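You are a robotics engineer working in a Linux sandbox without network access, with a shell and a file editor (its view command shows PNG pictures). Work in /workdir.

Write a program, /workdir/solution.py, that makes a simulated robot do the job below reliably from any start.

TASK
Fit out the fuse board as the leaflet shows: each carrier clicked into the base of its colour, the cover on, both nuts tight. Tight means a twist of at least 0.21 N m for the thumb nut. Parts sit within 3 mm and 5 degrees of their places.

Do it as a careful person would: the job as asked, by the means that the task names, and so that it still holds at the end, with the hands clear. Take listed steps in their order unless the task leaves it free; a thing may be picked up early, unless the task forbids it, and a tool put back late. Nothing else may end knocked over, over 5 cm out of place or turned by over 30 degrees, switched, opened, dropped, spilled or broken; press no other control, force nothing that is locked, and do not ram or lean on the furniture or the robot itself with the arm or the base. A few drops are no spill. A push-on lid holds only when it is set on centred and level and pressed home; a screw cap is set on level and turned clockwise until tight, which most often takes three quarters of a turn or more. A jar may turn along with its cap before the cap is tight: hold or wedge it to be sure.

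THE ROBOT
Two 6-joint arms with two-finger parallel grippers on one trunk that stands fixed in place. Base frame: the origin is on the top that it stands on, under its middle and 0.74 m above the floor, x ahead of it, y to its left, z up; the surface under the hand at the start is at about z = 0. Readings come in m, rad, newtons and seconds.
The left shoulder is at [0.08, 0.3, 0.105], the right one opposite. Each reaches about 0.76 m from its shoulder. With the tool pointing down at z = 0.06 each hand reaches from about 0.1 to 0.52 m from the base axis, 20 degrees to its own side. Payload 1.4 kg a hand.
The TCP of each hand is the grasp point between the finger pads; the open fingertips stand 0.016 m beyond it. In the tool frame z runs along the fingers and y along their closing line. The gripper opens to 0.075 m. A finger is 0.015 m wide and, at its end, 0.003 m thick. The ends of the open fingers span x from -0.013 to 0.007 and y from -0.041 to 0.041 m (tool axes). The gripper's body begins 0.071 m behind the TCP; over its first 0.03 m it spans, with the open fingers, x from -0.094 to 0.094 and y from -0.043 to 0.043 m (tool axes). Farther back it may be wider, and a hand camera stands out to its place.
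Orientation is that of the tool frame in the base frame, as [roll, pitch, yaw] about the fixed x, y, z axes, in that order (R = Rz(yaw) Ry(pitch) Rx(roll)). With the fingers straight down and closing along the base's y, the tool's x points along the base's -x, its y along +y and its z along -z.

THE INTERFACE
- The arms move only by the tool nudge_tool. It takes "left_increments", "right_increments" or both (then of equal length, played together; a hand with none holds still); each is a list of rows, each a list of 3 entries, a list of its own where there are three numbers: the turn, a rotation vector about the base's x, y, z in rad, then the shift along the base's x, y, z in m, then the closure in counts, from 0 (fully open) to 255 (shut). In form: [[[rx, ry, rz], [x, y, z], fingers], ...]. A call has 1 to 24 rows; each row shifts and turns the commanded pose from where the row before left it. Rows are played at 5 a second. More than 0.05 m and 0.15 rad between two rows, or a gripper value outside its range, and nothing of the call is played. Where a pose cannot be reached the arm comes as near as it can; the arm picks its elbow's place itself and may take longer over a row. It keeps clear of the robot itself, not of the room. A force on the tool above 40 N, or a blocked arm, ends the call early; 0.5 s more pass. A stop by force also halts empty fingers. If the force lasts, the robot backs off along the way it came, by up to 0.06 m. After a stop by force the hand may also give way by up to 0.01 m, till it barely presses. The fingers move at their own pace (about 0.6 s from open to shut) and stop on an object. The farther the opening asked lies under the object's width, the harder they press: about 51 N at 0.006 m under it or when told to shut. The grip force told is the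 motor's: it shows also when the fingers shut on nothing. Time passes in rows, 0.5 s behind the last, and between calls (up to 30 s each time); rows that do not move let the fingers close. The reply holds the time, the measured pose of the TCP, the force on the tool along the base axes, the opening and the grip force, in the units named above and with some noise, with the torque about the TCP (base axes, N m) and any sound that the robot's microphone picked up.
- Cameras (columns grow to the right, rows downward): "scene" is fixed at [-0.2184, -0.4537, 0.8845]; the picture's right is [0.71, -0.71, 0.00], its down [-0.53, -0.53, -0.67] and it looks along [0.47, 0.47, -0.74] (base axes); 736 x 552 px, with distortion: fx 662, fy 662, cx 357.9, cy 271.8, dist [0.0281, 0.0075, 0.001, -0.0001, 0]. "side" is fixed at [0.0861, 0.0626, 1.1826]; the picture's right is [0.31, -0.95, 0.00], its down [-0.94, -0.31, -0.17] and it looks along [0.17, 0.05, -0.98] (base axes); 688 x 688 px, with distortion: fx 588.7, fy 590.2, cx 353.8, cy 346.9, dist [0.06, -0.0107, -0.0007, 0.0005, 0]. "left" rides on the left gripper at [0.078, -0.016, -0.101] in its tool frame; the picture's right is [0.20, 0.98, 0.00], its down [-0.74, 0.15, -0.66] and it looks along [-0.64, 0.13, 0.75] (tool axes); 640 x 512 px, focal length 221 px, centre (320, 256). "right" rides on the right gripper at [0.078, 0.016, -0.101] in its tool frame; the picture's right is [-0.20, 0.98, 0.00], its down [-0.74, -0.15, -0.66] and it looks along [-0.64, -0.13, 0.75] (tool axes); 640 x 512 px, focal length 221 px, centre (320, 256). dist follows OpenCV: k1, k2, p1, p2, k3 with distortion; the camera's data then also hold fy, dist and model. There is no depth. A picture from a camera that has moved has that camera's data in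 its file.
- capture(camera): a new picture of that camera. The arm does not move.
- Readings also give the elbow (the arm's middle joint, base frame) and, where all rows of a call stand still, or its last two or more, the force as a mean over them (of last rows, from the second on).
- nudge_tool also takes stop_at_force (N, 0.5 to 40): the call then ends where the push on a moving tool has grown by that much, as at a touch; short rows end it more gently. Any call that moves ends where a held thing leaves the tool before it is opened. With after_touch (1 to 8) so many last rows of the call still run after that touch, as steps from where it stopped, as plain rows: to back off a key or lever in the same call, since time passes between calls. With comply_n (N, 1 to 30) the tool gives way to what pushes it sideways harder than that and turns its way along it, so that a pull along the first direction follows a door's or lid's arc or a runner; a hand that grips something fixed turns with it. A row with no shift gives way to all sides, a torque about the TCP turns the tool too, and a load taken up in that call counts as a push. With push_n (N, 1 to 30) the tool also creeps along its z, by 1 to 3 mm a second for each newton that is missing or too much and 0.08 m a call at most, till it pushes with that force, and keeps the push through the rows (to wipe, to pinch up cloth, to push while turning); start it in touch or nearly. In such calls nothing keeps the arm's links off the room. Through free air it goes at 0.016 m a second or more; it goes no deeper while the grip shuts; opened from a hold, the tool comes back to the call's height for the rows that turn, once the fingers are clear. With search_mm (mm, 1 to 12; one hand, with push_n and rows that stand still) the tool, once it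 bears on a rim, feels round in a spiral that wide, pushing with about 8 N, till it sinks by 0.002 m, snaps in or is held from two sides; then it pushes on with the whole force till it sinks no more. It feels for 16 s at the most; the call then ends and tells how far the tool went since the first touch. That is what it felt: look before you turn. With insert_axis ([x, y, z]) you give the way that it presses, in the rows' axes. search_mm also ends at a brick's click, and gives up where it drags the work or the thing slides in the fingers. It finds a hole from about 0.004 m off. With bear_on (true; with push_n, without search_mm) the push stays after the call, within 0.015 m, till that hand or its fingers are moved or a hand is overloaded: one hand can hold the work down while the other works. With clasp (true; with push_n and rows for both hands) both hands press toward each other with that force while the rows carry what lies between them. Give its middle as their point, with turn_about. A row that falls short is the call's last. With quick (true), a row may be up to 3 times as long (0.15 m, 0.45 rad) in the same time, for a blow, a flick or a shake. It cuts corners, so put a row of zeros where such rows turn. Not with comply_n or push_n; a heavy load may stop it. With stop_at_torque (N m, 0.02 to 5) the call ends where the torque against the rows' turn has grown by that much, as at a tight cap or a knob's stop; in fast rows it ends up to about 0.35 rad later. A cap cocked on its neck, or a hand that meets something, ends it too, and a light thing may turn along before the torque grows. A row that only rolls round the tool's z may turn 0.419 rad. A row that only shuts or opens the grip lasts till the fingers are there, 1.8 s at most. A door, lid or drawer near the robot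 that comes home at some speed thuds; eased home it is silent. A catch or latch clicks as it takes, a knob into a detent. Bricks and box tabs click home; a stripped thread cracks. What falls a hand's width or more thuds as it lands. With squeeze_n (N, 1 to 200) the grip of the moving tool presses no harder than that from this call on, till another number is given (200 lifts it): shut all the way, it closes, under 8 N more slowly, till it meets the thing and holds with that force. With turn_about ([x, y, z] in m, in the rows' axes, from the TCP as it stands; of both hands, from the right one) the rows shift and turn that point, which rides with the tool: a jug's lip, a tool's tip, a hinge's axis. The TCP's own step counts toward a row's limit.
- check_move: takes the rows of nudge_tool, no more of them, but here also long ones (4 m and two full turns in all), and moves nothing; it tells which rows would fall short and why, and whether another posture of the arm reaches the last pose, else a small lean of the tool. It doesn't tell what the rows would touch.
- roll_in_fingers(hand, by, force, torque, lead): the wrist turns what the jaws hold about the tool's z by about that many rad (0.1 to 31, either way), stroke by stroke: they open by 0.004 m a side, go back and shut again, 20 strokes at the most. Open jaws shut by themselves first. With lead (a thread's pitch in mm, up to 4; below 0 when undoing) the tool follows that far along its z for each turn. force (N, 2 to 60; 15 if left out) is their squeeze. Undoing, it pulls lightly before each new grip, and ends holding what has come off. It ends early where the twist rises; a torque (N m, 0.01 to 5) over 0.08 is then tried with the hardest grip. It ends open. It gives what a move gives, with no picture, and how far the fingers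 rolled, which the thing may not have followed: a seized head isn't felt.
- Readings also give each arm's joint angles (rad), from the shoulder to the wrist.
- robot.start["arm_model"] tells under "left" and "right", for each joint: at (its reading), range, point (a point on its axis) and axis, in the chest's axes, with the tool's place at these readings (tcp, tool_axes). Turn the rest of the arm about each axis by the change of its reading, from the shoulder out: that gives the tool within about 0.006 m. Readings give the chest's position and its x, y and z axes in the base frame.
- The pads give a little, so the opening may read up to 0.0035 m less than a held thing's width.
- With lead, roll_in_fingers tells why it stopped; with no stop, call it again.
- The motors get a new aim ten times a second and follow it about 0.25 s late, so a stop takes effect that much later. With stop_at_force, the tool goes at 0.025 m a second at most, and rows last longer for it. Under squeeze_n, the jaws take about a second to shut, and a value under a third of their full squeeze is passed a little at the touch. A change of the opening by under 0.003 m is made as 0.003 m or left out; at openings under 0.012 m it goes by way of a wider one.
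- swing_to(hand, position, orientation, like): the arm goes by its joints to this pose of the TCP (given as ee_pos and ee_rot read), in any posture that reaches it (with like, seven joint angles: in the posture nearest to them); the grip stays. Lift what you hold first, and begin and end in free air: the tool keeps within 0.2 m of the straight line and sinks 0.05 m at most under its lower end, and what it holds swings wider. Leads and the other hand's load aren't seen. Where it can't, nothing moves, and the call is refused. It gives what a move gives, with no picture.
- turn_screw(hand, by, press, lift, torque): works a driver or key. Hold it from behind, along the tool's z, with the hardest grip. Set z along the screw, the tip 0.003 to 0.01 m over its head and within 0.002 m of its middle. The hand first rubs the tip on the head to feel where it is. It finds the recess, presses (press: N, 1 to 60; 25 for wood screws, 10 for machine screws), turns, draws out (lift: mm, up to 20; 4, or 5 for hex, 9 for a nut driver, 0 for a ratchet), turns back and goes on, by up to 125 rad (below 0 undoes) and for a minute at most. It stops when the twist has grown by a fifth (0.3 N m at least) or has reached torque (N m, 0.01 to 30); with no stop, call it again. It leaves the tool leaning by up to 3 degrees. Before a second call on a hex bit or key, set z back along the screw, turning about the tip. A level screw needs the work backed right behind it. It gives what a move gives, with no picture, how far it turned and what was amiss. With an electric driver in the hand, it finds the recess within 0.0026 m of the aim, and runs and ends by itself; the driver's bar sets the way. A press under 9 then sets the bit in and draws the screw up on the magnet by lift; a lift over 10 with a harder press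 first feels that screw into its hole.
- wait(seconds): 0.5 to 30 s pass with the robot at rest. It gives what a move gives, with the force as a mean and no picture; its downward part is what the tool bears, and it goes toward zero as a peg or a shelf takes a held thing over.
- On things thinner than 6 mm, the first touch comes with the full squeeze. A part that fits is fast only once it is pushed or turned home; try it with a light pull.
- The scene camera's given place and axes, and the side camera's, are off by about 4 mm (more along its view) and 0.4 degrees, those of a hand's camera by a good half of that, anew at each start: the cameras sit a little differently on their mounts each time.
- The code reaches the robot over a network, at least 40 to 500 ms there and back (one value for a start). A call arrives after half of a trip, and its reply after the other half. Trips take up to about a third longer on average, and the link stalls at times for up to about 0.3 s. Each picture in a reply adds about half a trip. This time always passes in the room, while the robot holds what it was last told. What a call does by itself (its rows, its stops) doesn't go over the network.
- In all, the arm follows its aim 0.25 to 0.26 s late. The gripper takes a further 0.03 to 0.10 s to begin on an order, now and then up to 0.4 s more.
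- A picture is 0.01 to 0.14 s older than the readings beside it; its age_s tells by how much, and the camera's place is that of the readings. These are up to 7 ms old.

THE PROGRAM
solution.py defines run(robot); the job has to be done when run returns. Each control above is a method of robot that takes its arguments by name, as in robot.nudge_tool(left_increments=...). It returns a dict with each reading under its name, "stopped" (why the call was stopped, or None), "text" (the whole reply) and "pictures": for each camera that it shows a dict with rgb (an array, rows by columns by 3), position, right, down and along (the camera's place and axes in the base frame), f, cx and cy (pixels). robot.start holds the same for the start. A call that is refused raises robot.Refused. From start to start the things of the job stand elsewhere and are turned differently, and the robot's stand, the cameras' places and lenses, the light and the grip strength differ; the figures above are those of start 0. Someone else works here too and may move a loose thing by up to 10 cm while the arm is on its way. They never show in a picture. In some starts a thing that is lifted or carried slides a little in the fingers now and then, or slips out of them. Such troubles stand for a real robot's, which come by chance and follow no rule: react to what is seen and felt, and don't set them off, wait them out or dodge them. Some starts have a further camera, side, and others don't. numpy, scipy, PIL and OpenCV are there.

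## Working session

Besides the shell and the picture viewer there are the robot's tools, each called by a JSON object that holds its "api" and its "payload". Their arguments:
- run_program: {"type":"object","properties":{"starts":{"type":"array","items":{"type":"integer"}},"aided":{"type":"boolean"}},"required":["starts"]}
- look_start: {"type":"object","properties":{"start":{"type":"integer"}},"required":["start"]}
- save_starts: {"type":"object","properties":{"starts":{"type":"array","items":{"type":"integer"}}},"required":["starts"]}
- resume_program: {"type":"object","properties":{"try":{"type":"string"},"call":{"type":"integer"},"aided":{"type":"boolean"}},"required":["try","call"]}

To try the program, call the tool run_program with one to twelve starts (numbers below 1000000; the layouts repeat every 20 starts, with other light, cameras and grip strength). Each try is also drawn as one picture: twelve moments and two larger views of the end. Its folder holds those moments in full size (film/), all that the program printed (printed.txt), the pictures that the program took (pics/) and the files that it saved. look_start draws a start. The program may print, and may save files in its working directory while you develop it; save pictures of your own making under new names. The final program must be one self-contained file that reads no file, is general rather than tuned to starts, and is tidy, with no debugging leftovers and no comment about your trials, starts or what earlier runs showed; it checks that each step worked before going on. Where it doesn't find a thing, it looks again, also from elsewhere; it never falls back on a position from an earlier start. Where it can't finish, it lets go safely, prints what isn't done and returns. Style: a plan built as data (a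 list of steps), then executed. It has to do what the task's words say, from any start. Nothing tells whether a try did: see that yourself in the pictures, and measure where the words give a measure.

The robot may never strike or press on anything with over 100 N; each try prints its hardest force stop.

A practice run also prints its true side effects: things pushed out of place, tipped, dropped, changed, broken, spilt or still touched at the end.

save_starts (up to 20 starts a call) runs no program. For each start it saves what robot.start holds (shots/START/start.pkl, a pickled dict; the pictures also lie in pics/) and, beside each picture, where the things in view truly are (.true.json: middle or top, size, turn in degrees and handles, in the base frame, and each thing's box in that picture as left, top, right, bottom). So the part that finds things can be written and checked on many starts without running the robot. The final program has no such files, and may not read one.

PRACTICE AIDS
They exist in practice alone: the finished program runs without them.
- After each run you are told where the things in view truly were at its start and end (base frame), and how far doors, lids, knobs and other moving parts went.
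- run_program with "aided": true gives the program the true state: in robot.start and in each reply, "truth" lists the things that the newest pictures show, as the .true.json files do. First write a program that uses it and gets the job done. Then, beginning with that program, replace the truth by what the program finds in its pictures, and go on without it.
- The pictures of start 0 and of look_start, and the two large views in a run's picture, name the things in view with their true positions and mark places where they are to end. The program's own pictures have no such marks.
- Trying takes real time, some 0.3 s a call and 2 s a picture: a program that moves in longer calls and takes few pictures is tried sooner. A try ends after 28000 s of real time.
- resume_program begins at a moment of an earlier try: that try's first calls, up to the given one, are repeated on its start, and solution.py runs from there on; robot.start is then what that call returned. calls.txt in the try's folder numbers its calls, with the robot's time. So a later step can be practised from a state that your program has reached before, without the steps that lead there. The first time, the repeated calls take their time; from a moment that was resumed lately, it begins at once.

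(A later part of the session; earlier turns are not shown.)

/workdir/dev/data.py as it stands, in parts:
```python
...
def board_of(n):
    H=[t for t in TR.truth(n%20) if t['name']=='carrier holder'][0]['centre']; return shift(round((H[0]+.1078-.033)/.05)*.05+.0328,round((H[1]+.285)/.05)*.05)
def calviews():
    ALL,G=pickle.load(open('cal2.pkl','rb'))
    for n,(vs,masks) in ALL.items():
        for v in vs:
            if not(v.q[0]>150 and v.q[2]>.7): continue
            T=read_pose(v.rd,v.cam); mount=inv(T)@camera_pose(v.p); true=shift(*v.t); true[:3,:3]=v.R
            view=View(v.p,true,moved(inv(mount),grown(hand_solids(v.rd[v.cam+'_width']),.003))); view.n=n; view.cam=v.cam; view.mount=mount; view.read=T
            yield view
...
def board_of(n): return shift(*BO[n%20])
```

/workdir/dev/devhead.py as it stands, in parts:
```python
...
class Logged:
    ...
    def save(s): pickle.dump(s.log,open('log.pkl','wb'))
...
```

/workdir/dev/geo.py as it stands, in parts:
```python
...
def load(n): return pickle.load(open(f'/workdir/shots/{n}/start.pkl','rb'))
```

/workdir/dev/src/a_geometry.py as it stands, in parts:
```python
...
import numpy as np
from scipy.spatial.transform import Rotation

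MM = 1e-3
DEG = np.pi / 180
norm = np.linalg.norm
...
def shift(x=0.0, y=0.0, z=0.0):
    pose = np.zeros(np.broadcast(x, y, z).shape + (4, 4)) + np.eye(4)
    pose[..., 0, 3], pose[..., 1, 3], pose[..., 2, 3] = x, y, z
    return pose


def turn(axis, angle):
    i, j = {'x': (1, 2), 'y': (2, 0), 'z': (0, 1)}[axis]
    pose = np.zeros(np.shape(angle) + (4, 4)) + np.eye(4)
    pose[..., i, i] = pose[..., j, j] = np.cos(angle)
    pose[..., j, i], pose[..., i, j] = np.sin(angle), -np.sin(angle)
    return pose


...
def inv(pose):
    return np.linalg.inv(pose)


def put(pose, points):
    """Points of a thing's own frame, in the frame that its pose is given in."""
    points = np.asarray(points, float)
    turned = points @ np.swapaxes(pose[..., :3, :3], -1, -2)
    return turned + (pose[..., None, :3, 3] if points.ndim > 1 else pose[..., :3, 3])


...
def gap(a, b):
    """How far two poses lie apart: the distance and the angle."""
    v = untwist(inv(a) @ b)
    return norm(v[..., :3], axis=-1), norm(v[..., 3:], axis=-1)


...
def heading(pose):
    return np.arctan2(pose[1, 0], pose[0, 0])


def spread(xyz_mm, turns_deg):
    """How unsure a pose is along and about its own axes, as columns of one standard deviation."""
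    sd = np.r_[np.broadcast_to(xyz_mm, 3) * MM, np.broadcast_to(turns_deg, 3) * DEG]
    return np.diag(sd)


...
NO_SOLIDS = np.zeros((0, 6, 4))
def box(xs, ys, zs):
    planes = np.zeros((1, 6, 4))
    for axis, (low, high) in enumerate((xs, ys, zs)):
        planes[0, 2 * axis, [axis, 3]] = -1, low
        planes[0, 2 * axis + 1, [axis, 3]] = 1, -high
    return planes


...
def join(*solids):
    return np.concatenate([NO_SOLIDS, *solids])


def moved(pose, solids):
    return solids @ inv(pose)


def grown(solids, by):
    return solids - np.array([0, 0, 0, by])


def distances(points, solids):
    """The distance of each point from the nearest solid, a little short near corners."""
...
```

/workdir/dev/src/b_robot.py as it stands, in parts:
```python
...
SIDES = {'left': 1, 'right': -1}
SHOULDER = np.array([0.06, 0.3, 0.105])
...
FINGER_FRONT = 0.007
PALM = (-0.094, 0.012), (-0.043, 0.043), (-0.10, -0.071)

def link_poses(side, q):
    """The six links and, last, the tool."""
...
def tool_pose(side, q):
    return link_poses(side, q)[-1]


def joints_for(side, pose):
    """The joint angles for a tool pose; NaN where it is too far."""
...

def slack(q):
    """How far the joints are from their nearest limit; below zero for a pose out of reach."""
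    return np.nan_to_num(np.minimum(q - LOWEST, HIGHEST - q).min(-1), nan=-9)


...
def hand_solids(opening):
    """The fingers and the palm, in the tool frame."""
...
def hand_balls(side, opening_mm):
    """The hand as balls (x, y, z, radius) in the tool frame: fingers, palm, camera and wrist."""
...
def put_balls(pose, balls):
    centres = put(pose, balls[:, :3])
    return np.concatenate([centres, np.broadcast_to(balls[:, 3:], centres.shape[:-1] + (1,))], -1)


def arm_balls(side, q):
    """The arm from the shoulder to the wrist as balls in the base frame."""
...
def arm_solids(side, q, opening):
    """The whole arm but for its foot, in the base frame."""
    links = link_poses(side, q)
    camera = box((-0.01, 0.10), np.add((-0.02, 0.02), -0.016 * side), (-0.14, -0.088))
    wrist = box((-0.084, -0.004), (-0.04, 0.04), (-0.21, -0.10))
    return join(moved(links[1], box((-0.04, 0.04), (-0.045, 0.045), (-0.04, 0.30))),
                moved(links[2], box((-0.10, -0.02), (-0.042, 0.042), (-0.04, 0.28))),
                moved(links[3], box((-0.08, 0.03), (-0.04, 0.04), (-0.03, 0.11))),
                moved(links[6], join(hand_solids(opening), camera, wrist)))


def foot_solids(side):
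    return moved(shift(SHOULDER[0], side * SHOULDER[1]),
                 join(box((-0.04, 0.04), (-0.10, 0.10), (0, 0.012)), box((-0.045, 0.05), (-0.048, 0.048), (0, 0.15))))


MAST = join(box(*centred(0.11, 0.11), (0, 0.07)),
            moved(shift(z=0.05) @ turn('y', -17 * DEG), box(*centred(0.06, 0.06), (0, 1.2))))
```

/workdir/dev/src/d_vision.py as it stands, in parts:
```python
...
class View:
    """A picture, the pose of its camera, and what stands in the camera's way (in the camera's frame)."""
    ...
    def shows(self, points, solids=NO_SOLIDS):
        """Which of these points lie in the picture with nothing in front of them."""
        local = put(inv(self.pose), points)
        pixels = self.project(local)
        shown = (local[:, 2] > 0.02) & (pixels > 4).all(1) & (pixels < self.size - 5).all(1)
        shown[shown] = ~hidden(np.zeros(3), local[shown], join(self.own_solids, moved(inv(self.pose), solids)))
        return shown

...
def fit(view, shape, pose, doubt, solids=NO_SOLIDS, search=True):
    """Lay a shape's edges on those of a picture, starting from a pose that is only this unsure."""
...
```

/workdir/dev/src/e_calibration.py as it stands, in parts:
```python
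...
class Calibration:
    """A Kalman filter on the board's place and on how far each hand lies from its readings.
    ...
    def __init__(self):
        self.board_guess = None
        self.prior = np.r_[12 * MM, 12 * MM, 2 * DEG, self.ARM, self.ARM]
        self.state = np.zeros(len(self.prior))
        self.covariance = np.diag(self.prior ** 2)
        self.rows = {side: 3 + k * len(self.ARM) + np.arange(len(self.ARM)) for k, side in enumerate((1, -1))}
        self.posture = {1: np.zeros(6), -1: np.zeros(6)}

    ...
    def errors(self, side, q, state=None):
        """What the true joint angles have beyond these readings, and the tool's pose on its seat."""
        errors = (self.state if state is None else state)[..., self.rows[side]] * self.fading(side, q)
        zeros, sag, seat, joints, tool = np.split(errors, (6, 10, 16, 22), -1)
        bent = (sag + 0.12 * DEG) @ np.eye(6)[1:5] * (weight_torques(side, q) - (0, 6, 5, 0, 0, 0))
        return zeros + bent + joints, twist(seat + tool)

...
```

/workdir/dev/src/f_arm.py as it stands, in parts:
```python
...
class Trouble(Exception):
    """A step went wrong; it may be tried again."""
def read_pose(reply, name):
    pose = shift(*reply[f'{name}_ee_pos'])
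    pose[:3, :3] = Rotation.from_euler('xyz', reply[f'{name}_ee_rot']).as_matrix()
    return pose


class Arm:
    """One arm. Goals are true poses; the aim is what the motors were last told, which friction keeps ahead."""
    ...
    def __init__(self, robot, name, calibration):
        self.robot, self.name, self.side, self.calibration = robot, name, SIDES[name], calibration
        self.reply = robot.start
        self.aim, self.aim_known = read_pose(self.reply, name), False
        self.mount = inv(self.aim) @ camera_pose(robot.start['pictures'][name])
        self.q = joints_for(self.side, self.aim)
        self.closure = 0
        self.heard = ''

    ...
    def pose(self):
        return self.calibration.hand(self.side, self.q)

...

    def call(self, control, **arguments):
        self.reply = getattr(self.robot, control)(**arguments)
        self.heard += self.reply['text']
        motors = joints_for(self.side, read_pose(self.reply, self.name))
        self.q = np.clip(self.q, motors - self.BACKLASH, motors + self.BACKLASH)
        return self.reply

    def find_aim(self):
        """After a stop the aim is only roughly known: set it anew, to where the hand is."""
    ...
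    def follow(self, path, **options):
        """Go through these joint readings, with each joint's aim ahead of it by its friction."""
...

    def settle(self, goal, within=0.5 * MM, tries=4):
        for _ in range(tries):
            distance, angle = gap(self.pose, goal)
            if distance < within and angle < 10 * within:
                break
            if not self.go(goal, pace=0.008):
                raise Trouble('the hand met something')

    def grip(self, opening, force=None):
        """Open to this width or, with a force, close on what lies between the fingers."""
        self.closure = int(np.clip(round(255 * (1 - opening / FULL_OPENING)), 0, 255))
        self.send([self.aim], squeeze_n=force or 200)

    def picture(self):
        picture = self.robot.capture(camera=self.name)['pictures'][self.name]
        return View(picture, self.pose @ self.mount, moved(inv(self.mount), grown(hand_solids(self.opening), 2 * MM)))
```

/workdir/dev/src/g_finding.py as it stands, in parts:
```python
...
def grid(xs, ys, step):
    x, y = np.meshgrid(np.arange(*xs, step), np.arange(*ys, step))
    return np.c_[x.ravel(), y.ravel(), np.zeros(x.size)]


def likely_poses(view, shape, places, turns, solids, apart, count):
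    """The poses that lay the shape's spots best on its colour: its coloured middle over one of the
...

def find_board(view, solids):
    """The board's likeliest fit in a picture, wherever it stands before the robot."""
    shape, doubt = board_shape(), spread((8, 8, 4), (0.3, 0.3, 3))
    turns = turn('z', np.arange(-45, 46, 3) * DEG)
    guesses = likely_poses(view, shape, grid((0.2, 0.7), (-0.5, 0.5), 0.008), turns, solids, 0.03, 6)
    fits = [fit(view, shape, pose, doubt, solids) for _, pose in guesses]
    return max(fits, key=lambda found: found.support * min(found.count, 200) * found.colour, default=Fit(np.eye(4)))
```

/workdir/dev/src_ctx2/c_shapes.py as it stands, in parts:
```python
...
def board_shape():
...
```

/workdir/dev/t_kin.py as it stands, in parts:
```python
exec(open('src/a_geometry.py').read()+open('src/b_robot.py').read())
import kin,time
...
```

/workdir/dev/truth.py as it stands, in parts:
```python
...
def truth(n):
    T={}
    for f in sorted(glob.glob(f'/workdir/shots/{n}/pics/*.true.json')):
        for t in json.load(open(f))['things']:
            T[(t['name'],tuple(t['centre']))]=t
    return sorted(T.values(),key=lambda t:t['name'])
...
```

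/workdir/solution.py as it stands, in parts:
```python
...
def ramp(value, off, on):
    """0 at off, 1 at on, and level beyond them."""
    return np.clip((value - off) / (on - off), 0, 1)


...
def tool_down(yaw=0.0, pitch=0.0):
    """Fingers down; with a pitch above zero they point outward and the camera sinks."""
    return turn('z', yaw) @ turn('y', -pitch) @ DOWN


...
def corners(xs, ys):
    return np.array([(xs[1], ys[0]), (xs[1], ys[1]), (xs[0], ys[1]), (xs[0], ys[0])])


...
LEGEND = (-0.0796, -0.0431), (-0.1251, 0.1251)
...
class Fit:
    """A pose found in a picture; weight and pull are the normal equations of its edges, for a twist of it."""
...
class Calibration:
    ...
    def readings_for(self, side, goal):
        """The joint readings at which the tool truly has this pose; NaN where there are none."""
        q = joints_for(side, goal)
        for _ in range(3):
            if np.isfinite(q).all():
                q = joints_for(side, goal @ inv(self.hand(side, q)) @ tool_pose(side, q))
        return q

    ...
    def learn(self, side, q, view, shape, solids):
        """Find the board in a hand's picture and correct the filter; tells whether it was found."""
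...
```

```bash
cd /workdir/dev; cat >> src/c_shapes.py <<'E'


def bench_solids():
    """What is kept clear of, in the board's frame: the leaflet, the cartons beside it and the bench's bounds."""
    leaflet = moved(shift(0.088) @ turn('y', 28 * DEG), box((0, 0.3), (-0.192, 0.238), (-0.01, 0.315)))
    cartons = box((0.05, 0.3), (0.27, 0.62), (0, 0.092)), box((0.04, 0.3), (-0.63, -0.278), (0, 0.092))
    bounds = box((0.3, 1), (-1, 1), (0, 1)), box((-1, 1), (-1, -0.67), (0, 1)), box((-1, 1), (0.85, 1.5), (0, 1))
    return join(leaflet, *cartons, *bounds)
E
cat > src/h_world.py <<'E'


# ---------------------------------------------------------------------------- the bench as it is known

class World:
    """The arms, the board and the things that have been seen; it knows where there is room."""
    BEFORE_LOOKING = join(box((0.13, 1), (-1, 1), (0, 0.095)), box((0.5, 1), (-1, 1), (0, 1)))
    TRAVEL_ROOM = 0.025

    def __init__(self, robot):
        self.robot = robot
        self.calibration = Calibration()
        self.arms = [Arm(robot, name, self.calibration) for name in SIDES]
        self.things = []
        self.random = np.random.default_rng(0)

    @property
    def board(self):
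        return self.calibration.board()

    def other(self, arm):
        return self.arms[self.arms[0] is arm]

    def fixed_solids(self):
        if self.calibration.board_guess is None:
            return self.BEFORE_LOOKING
        return moved(self.board, join(BOARD.solids, bench_solids()))

    def thing_solids(self, without=()):
        return join(*[thing.solids for thing in self.things if thing not in without])

    def obstacles(self, arm, without=(), other_q=None):
        """All that an arm could run into, but for itself and the table."""
        other = self.other(arm)
        return join(self.fixed_solids(), self.thing_solids(without), MAST, foot_solids(other.side),
                    other.solids(other_q))

    def room(self, arm, q, solids, opening, load=np.zeros((0, 4))):
        """How near the arm, its hand and the balls of a load come to anything, at these joint readings."""
        offsets, seat = self.calibration.errors(arm.side, q)
        links = link_poses(arm.side, q + offsets)
        hand = put_balls(links[-1] @ seat, np.r_[hand_balls(arm.side, round(opening / MM)), load])
        balls = np.concatenate([hand, arm_balls(arm.side, q + offsets)], -2)
        return np.minimum.reduce([
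            (np.minimum(distances(balls[..., :3], solids), balls[..., 2]) - balls[..., 3]).min(-1),
            (distances(hand[..., :3], foot_solids(arm.side)) - hand[..., 3]).min(-1),
            (distances(put(inv(links[1]), hand[..., :3]), UPPER_ARM) - hand[..., 3]).min(-1)])

    def route(self, arm, goal, solids, load):
        """Postures to pass on the way to these joint readings: the shortest free way among random ones."""
        def room(q):
            return self.room(arm, q, solids, arm.opening, load)

        def free(a, b):
            path = np.linspace(a, b, int(abs(b - a).max() / 0.04) + 3)
            tips = tool_pose(arm.side, path)[:, :3, 3]
            needed = [end_room - MM + 0.25 * norm(tips - tip, axis=1) for end_room, tip in zip(end_rooms, end_tips)]
            return (room(path) >= np.minimum(np.minimum(*needed), self.TRAVEL_ROOM)).all()

        ends = np.array([arm.q, goal])
        end_rooms, end_tips = room(ends), tool_pose(arm.side, ends)[:, :3, 3]
        if free(*ends):
            return [goal]
        raised = joints_for(arm.side, shift(z=np.array([[0.03], [0.06]])) @ tool_pose(arm.side, ends)).reshape(-1, 6)
        scattered = self.random.uniform(ends.min(0), ends.max(0), (80, 6)) + self.random.normal(0, 0.25, (80, 6))
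        scattered[::2, 1:4] = self.random.normal((-0.1, 1.6, 1.1), 0.25, (40, 3))
        stops = np.r_[raised, scattered]
        stops = stops[slack(stops) > 0.03]
        stops = np.r_[ends, stops[room(stops) > 0.6 * self.TRAVEL_ROOM]]
        cost, checked = norm(stops[:, None] - stops, axis=2) + 0.5, set()
        for _ in range(150):
            way, before = [0], dijkstra(cost, indices=1, return_predecessors=True)[1]
            while way[-1] != 1 and before[way[-1]] >= 0:
                way.append(before[way[-1]])
            if way[-1] != 1:
                break
            for leg in zip(way, way[1:]):
                if leg not in checked and not free(*stops[list(leg)]):
                    cost[leg] = cost[leg[::-1]] = np.inf
                    break
                checked.add(leg)
            else:
                return stops[way[1:]]
        raise Trouble('there is no free way')

    def travel(self, arm, goal):
        """Take an arm, and what it holds, through free air to these joint readings."""
        if slack(goal) < -0.02:
            raise Trouble('a pose is out of reach')
        arm.find_aim()
        for stop in self.route(arm, goal, self.obstacles(arm), arm.load_balls()):
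            if not arm.glide(stop):
                raise Trouble('the arm was stopped on its way')
E
python - <<'E'
def sub(f,a,b):
    s=open(f).read(); assert s.count(a)==1,(f,a,s.count(a)); open(f,'w').write(s.replace(a,b))
sub('src/a_geometry.py','from scipy.spatial','from scipy.sparse.csgraph import dijkstra\nfrom scipy.spatial')
f='src/b_robot.py'
sub(f,"moved(links[1], box((-0.04, 0.04), (-0.045, 0.045), (-0.04, 0.30))),","moved(links[1], UPPER_ARM),")
sub(f,"PALM = (","UPPER_ARM = box((-0.036, 0.036), (-0.042, 0.042), (-0.036, 0.30))\nPALM = (")
f='src/c_shapes.py'
sub(f,"def bench_solids():","BOARD = board_shape()\n\n\ndef bench_solids():")
f='src/g_finding.py'
sub(f,'''def find_board(view, solids):
    """The board's likeliest fit in a picture, wherever it stands before the robot."""
    shape, doubt = board_shape(), spread((8, 8, 4), (0.3, 0.3, 3))
    turns = turn('z', np.arange(-45, 46, 3) * DEG)
    guesses = likely_poses(view, shape, grid((0.2, 0.7), (-0.5, 0.5), 0.008), turns, solids, 0.03, 6)
    fits = [fit(view, shape, pose, doubt, solids) for _, pose in guesses]
''','''def find_board(view, solids):
    """The board's likeliest fit in a picture, wherever it stands before the robot."""
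    turns = turn('z', np.arange(-45, 46, 3) * DEG)
    guesses = likely_poses(view, BOARD, grid((0.2, 0.7), (-0.5, 0.5), 0.008), turns, solids, 0.03, 6)
    fits = [fit(view, BOARD, pose, spread(10, (2, 2, 3)), solids) for _, pose in guesses]
''')
f='src/e_calibration.py'
sub(f,"12 * MM, 12 * MM, 2 * DEG,","25 * MM, 25 * MM, 3 * DEG,")
f='src/f_arm.py'
sub(f,'''    def call(self, control''','''    def solids(self, q=None):
        q = self.q if q is None else q
        return arm_solids(self.side, q + self.calibration.errors(self.side, q)[0], self.opening)

    def load_balls(self):
        return np.zeros((0, 4))

    def call(self, control''')
sub(f,'''    def settle(''','''    def glide(self, goal):
        """Go to these joint readings by the joints, easing off and in."""
        tips = tool_pose(self.side, np.linspace(self.q, goal, 9))
        distance, angle = (steps.sum() for steps in gap(tips[:-1], tips[1:]))
        count = min(int(max(distance / 0.03, angle / 0.09, abs(goal - self.q).max() / 0.09)) + 2, 48)
        shares = (1 - np.cos(np.arange(1, count + 1) * np.pi / count)) / 2
        return self.follow(self.q + shares[:, None] * (goal - self.q))

    def settle(''')
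sub(f,'''    def picture(self):
        picture = self.robot.capture(camera=self.name)['pictures'][self.name]
        return View(picture, self.pose @ self.mount, moved(inv(self.mount), grown(hand_solids(self.opening), 2 * MM)))
''','''    def view_from(self, pose, opening, picture=None):
        """What the hand's camera takes in with the tool at this pose."""
        own_solids = moved(inv(self.mount), grown(hand_solids(opening), 2 * MM))
        return View(picture or self.robot.start['pictures'][self.name], pose @ self.mount, own_solids)

    def picture(self):
        return self.view_from(self.pose, self.opening, self.robot.capture(camera=self.name)['pictures'][self.name])
''')
E
cat > t_v.py <<'E'
exec(open('data.py').read())
for v in list(calviews())[::4]:
    true=v.pose; v.pose=v.read@v.mount; t=time.time(); f=find_board(v,NO_SOLIDS); B=board_of(v.n)
    v.pose=true; n=v.shows(put(B,BOARD.spots[BOARD.spots[:,3]>0,:3])).mean()
    print(v.n,v.cam[0],'d%.2f vis%.1f s%.2f n%3d c%.2f e(%4.0f %4.0f %4.0f %4.1f) %.1fs'%(norm(true[:3,3]-B[:3,3]),n,f.support,f.count,f.colour,*((f.pose[:3,3]-B[:3,3])*1e3),heading(f.pose)/DEG,time.time()-t))
E
python t_v.py | sort -k4,4 | awk 'NR%1==0' | tail -45
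```

```text
4 l d0.31 vis0.6 s0.86 n469 c0.98 e(   1    2   -8 -3.1) 1.0s
4 l d0.34 vis0.6 s0.80 n702 c1.00 e( -12   -2   -6 -2.9) 1.1s
4 l d0.36 vis0.6 s0.75 n554 c1.00 e( -13    5   -6 -2.7) 1.0s
4 r d0.35 vis0.6 s0.92 n633 c0.99 e(  -4   -6   -0 -1.8) 1.1s
4 r d0.38 vis0.6 s0.89 n603 c0.82 e(  -1   -4    2 -1.4) 0.9s
0 l d0.30 vis0.7 s0.96 n632 c0.97 e(  -7    3   -6  0.5) 1.0s
0 l d0.36 vis0.7 s0.95 n491 c0.97 e(  -3   -6   -1  0.4) 0.8s
0 l d0.44 vis0.7 s0.88 n354 c0.78 e(  -8    0  -10  0.6) 0.7s
16 l d0.37 vis0.7 s0.87 n551 c0.99 e(   2   -5   -2 -0.6) 0.9s
16 l d0.57 vis0.7 s0.91 n382 c0.99 e(   2   -6   -3 -0.5) 0.7s
16 r d0.34 vis0.7 s0.89 n577 c0.94 e(   8   -5   -3 -0.9) 0.9s
0 r d0.32 vis0.8 s0.85 n568 c0.98 e(  -8   -6   -8  0.3) 1.0s
0 r d0.46 vis0.8 s0.82 n491 c0.95 e( -12   -9  -16  0.8) 0.8s
16 r d0.28 vis0.8 s0.87 n651 c0.87 e(   9   -3    5 -0.8) 1.0s
16 r d0.48 vis0.8 s0.89 n461 c0.93 e(   9    2   14 -0.9) 0.7s
4 r d0.29 vis0.8 s0.94 n645 c0.97 e(  -6   -8   -5 -1.2) 1.1s
4 r d0.33 vis0.8 s0.86 n524 c0.99 e(  -6    1   -0 -1.1) 1.3s
4 r d0.52 vis0.8 s0.92 n419 c0.97 e(  -2    1    5 -1.3) 0.8s
0 l d0.31 vis0.9 s0.95 n676 c0.93 e(  -8   -2   -6 -0.2) 1.2s
0 r d0.37 vis0.9 s0.83 n563 c1.00 e(  -9   -4  -14  0.7) 1.1s
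0 r d0.38 vis0.9 s0.85 n625 c0.93 e(  -4  -12   -7  0.5) 0.8s
16 l d0.41 vis0.9 s0.89 n555 c0.95 e(   2   -6   -5 -0.7) 1.1s
16 r d0.43 vis0.9 s0.87 n537 c0.92 e(   3   -3   -5 -0.1) 0.7s
4 l d0.28 vis0.9 s0.75 n783 c0.95 e(  -4   -2   -5 -2.9) 1.2s
4 l d0.32 vis0.9 s0.86 n556 c0.95 e(  -9   -3    1 -3.0) 1.2s
4 r d0.32 vis0.9 s0.91 n830 c1.00 e(  -7   -0    1 -1.4) 1.3s
4 r d0.59 vis0.9 s0.91 n207 c0.60 e(  10   -1   13 -2.1) 0.6s
0 l d0.37 vis1.0 s0.92 n643 c0.97 e(  -2    1   -4  0.4) 0.8s
0 l d0.38 vis1.0 s0.88 n492 c0.97 e(  -4    1   -6  0.2) 1.0s
0 r d0.34 vis1.0 s0.86 n824 c0.99 e( -10   -9   -8  0.5) 1.6s
0 r d0.35 vis1.0 s0.90 n746 c0.98 e( -11  -10   -9  0.3) 1.5s
0 r d0.47 vis1.0 s0.91 n423 c0.69 e( -12   -2   -6  0.2) 1.1s
16 l d0.38 vis1.0 s0.88 n612 c0.97 e(   1   -2   -5 -0.6) 1.0s
16 l d0.39 vis1.0 s0.91 n722 c0.98 e(   4   -5   -3 -0.6) 1.0s
16 l d0.41 vis1.0 s0.90 n694 c0.99 e(   1   -1   -6 -0.6) 1.0s
16 l d0.44 vis1.0 s0.90 n584 c0.97 e(   3   -2   -5 -0.4) 0.9s
16 r d0.31 vis1.0 s0.89 n819 c0.92 e(   7    3    7 -0.9) 1.2s
16 r d0.38 vis1.0 s0.88 n541 c0.93 e(   8   -4    5 -1.4) 0.9s
16 r d0.42 vis1.0 s0.91 n537 c0.93 e(   8    4   13 -0.6) 0.9s
4 l d0.28 vis1.0 s0.91 n702 c0.99 e(  -4   -1   -5 -3.1) 1.4s
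4 l d0.30 vis1.0 s0.91 n864 c0.97 e(  -3   -4   -4 -3.0) 1.3s
4 l d0.35 vis1.0 s0.81 n674 c0.93 e( -14   -6   -7 -3.2) 1.1s
4 l d0.41 vis1.0 s0.88 n665 c0.99 e( -17    2  -18 -2.9) 1.4s
4 r d0.31 vis1.0 s0.87 n812 c0.98 e(  -7   -3   -5 -1.2) 1.4s
4 r d0.31 vis1.0 s0.94 n922 c1.00 e(  -9   -0   -2 -1.1) 1.5s
```

```bash
cd /workdir/dev; cat > src/i_looking.py <<'E'


# ---------------------------------------------------------------------------- looking around

def posture(side, swing, reach, height, pitch):
    """Joint angles that hold the tool in the arm's own plane; a swing above zero is toward the other arm."""
    foot = shift(SHOULDER[0], side * SHOULDER[1]) @ turn('z', -side * swing)
    return joints_for(side, foot @ shift(reach, 0, height) @ tool_down(0, pitch))


class Scout:
    """Takes the hands' cameras to where they see what is wanted, and tells the world what they saw."""

    def __init__(self, world):
        self.world = world

    def park(self, arm):
        self.world.travel(arm, arm.parked)

    def bring(self, arm, q):
        """Take one arm to these readings, once the other one is out of its way."""
        other = self.world.other(arm)
        if abs(other.q - other.parked).max() > 0.1:
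            self.park(other)
        self.world.travel(arm, q)

    def look(self, arm):
        world, view = self.world, arm.picture()
        view.board_found = world.calibration.learn(arm.side, arm.q, view, BOARD, world.screens(arm))
        world.notice(view, arm)
        return view

    def lock_on(self):
        """Find the board, and from it where each hand truly is."""
        world = self.world
        for arm in world.arms:
            arm.grip(0.004)
            self.park(arm)
        for swing, arm in itertools.product((40, 20, 60, 0), world.arms):
            self.bring(arm, posture(arm.side, swing * DEG, 0.27, 0.2, 30 * DEG))
            found = find_board(arm.picture(), world.other(arm).solids())
            if found.support > 0.7 and found.count > 300 and found.colour > 0.55:
                world.calibration.board_guess = shift(*found.pose[:2, 3]) @ turn('z', heading(found.pose))
                break
        else:
            raise Trouble('the board was not found')
        for arm in (arm, world.other(arm)):
            found = 0
            for distance in (0.34, 0.3, 0.26, 0.36, 0.3, 0.26, 0.3):
                if found < 3:
                    found += self.look_at(put(world.board, corners(*LEGEND) @ np.eye(2, 3)), distance, [arm]).board_found
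            if not found:
                raise Trouble(f'the {arm.name} hand does not see the board')

    def look_at(self, points, distance, arms=None, subject=None):
        """Take a picture of these points from about this far, and from elsewhere than the last ones."""
        world, middle, offers = self.world, points.mean(0), []
        for arm in arms or world.arms:
            count, random = 600, world.random
            outward = np.arctan2(middle[1] - arm.side * SHOULDER[1], middle[0] - SHOULDER[0])
            tools = tool_down(outward + random.normal(0, 35 * DEG, count), random.uniform(-20, 55, count) * DEG)
            tools = tools @ turn('x', random.normal(0, 8 * DEG, count))
            ahead = np.c_[-random.uniform(0.05, 0.35, count), random.normal(0, 0.2, count), np.ones(count)]
            sights = np.einsum('nij,nj->ni', tools[:, :3, :3], ahead / norm(ahead, axis=1, keepdims=True))
            eyes = middle - sights * distance * random.uniform(0.9, 1.3, (count, 1))
            tools[:, :3, 3] = eyes - put(tools, arm.mount[:3, 3])
            q = world.calibration.readings_for(arm.side, tools)
            novelty = norm(eyes[:, None] - np.reshape([np.ones(3)] + world.eyes[-4:], (-1, 3)), axis=2).min(1)
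            merit = (ramp(novelty, 0, 0.5 * distance) - sights[:, 2] - 1.5 * norm(eyes - middle, axis=1) / distance
                     - 0.08 * norm(q - arm.q, axis=1))
            offers += [(merit[k], arm, q[k], tools[k]) for k in np.flatnonzero(slack(q) > 0.08)]
        screens = join(world.fixed_solids(), world.thing_solids([subject]))
        screens = screens[[distances(points, solid[None]).min() > 0 for solid in screens]]
        for _, arm, q, tool in sorted(offers, key=lambda offer: -offer[0]):
            if (arm.view_from(tool, arm.opening).shows(points, screens).mean() > 0.7
                    and world.room(arm, q, world.obstacles(arm, other_q=world.other(arm).parked), arm.opening) > 0.02):
                self.bring(arm, q)
                return self.look(arm)
        raise Trouble('there is no place to look from')

    def survey(self, enough=lambda: False):
        """Look over the bench, view by view, till all of it has been seen well or enough has been found."""
        world, fixed = self.world, self.world.fixed_solids()
        places = grid((0.02, 0.7), (-0.72, 0.72), 0.03) + (0, 0, 0.02)
        places = places[(distances(places, join(fixed, MAST)) > 0.005) & (abs(places[:, 1] - world.board[1, 3]) < 0.62)]
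        offers = []
        for arm in world.arms:
            swing, reach, pitch = world.random.uniform((-100 * DEG, 0.15, 5 * DEG), (100 * DEG, 0.4, 40 * DEG), (120, 3)).T
            q = posture(arm.side, swing, reach, world.random.uniform(0.14, 0.22, 120), pitch)
            q = q[slack(q) > 0.05]
            obstacles = world.obstacles(arm, other_q=world.other(arm).parked)
            for q in q[world.room(arm, q, obstacles, arm.opening) > 0.03]:
                view = arm.view_from(world.calibration.hand(arm.side, q), arm.opening)
                sights = view.pose[:3, 3] - places
                far = norm(sights, axis=1)
                seen = view.shows(places, join(fixed, MAST, foot_solids(arm.side))) & view.shows(places + (0, 0, 0.03))
                offers.append((arm, q, seen * ramp(far, 0.55, 0.3) * ramp(sights[:, 2] / far, 0.45, 0.75)))
        wanted, chosen = np.full(len(places), 1.5), []
        while len(chosen) < 20:
            arm, q, sight = max(offers, key=lambda offer: np.minimum(offer[2], wanted) @ wanted)
            if np.minimum(sight, wanted) @ wanted < 4:
                break
            wanted = np.maximum(wanted - sight, 0)
            chosen.append((arm, q))
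        for arm, q in sorted(chosen, key=lambda offer: (offer[0].side, offer[1][0])):
            if enough():
                break
            self.bring(arm, q)
            self.look(arm)
E
python - <<'E'
def sub(f,a,b):
    s=open(f).read(); assert s.count(a)==1,(f,a,s.count(a)); open(f,'w').write(s.replace(a,b))
f='src/h_world.py'
sub(f,'''        self.things = []
''','''        self.things, self.eyes = [], []
''')
sub(f,'''    def room(self''','''    def screens(self, arm, without=()):
        """What may hide something from a hand's camera, but for the board and the hand itself."""
        other = self.other(arm)
        return join(moved(self.board, bench_solids()), self.thing_solids(without), MAST, foot_solids(1), foot_solids(-1),
                    grown(other.solids(), -0.002))

    def notice(self, view, arm):
        self.eyes.append(view.pose[:3, 3])

    def room(self''')
f='src/f_arm.py'
sub(f,'''        self.closure = 0
''','''        self.parked = posture(self.side, -10 * DEG, 0.2, 0.2, 22 * DEG)
        self.closure = 0
''')
s=open('src/i_looking.py').read(); a=s.index('def posture'); b=s.index('class Scout'); p=s[a:b]
open('src/i_looking.py','w').write(s[:a]+s[b:])
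sub('src/b_robot.py','def slack(q):',p+'def slack(q):')
sub('src/h_world.py',"join(box((0.13, 1), (-1, 1), (0, 0.095)), box((0.5, 1), (-1, 1), (0, 1)))","join(box((0.13, 1), (-1, 1), (0, 0.07)), box((0.52, 1), (-1, 1), (0, 1)))")
E
cat > build.sh <<'E'
#!/bin/sh
# usage: build.sh [extra dev files]
cd /workdir/dev; cat src/*.py "$@" > /workdir/solution.py; python -m py_compile /workdir/solution.py && wc -l /workdir/solution.py
E
chmod +x build.sh
cat > s1.py <<'E'
def run(robot):
    rb=Logged(robot); rec=[]; truth={}
    try:
        W=World(rb); S=Scout(W); notice=W.notice
        def note(view,arm):
            notice(view,arm); rec.append(dict(n=sum(l[0]=='capture' for l in rb.log),cam=arm.name,pose=view.pose,own=view.own_solids,board=W.board,found=view.board_found,other=W.other(arm).solids(),tag=tag,q=arm.q))
            for t in (rb.truth['things'] if isinstance(rb.truth,dict) else rb.truth): truth[(t['name'],tuple(np.round(t['centre'],2)))]=t
        W.notice=note; tag='lock'
        S.lock_on(); print('board',W.board[:2,3],heading(W.board)/DEG,rb.last['t'],[r['found'] for r in rec])
        class T: pass
        slab=T(); slab.solids=box((0.13,1),(-1,1),(0,.065)); W.things.append(slab)
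        tag='survey'; S.survey(); print('board',W.board[:2,3],heading(W.board)/DEG,rb.last['t'],''.join('.x'[r['found']] for r in rec))
        for t in list(truth.values()):
            if t['name'] in('fuse cover','thumb nut'):
                tag=t['name']; c=np.array(t['centre'])
                for d in ((.22,.3) if 'cover' in tag else (.2,)):
                    try: S.look_at(c[None]+[[0,0,0],[.03,0,0],[-.03,0,0],[0,.03,0],[0,-.03,0]],d,subject=slab)
                    except Trouble as e: print(tag,e)
        print('end',rb.last['t'],len(rec))
    finally:
        rb.save(); pickle.dump((rec,list(truth.values())),open('views.pkl','wb'))
E
cat > fake.py <<'E'
# kinematic dry-run robot: no pictures of its own (returns the start's), for checking code paths
class Fake:
    class Refused(Exception): pass
    def __init__(s,n):
        s.start=pickle.load(open(f'../shots/{n}/start.pkl','rb')); s.start['truth']=TR.truth(n); s.T={h:read_pose(s.start,h) for h in SIDES}; s.w={h:.075 for h in SIDES}; s.t=0; s.path=[]
    def reply(s):
        r=dict(s.start,t=s.t,text='',stopped=None,pictures={})
        for h in SIDES: r[h+'_ee_pos']=s.T[h][:3,3].copy(); r[h+'_ee_rot']=Rotation.from_matrix(s.T[h][:3,:3]).as_euler('xyz'); r[h+'_width']=s.w[h]
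        return r
    def swing_to(s,**k): return s.reply()
    def wait(s,**k): return s.reply()
    def capture(s,camera): return dict(pictures={camera:s.start['pictures'][camera]},text='')
    def nudge_tool(s,**k):
        for h in SIDES:
            for r,d,c in k.get(h+'_increments',[]):
                T=s.T[h].copy(); T[:3,:3]=Rotation.from_rotvec(r).as_matrix()@T[:3,:3]; T[:3,3]+=d; s.T[h]=T; s.w[h]=.0752*(1-c/255); s.t+=.2; s.path.append((h,T))
        s.t+=.8; return s.reply()
E
cat > t_v.py <<'E'
exec(open('data.py').read()); exec(open('fake.py').read()); exec(open('devhead.py').read()); exec(open('s1.py').read())
os.chdir('/tmp'); 
for n in (0,2,8,15):
    os.chdir('/workdir/dev'); rb=Fake(n); os.chdir('/tmp')
    find_board=lambda v,s: Fit(board_of(n),1,500,1); Calibration.learn=lambda *a: True
    t=time.time(); run(rb); print(time.time()-t)
E
python t_v.py
```

```text
Traceback (most recent call last):
  File "/workdir/dev/t_v.py", line 6, in <module>
    t=time.time(); run(rb); print(time.time()-t)
                   ~~~^^^^
  File "<string>", line 9, in run
  File "/workdir/dev/src/i_looking.py", line 45, in lock_on
    found += self.look_at(put(world.board, corners(*LEGEND) @ np.eye(2, 3)), distance, [arm]).board_found
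             ~~~~~~~~~~~~^^^^^^^^^^^^^^^^^^^^^^^^^^^^^^^^^^^^^^^^^^^^^^^^^^^^^^^^^^^^^^^^^^^^
  File "/workdir/dev/src/i_looking.py", line 73, in look_at
    raise Trouble('there is no place to look from')
Trouble: there is no place to look from
```

```bash
cd /workdir/dev; sed -i 's/put(world.board, corners(\*LEGEND) @ np.eye(2, 3))/put(world.board, skin(*LEGEND, (0.045, 0.045), 0.05))/' src/i_looking.py; python t_v.py
```

```text
board [0.483 0.05 ] 0.0 32.39999999999994 [True, True, True, True, True, True]
board [0.483 0.05 ] 0.0 86.60000000000039 xxxxxxxxxxxxxxxxxxxxxxxxxx
end 103.40000000000055 30
1.1177794933319092
board [ 0.433 -0.05 ] 0.0 33.59999999999995 [True, True, True, True, True, True]
board [ 0.433 -0.05 ] 0.0 90.40000000000045 xxxxxxxxxxxxxxxxxxxxxxxxxx
end 107.0000000000006 30
1.017096996307373
board [0.533 0.1  ] 0.0 35.59999999999998 [True, True, True, True, True, True]
board [0.533 0.1  ] 0.0 91.00000000000047 xxxxxxxxxxxxxxxxxxxxxxxxxx
end 119.80000000000076 30
1.1411685943603516
board [ 0.533 -0.25 ] 0.0 32.599999999999945 [True, True, True, True, True, True]
board [ 0.533 -0.25 ] 0.0 86.2000000000004 xxxxxxxxxxxxxxxxxxxxxxxxxx
end 106.6000000000006 30
0.9571585655212402
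```

```bash
cd /workdir/dev; ./build.sh devhead.py s1.py
```

```text
1143 /workdir/solution.py
```

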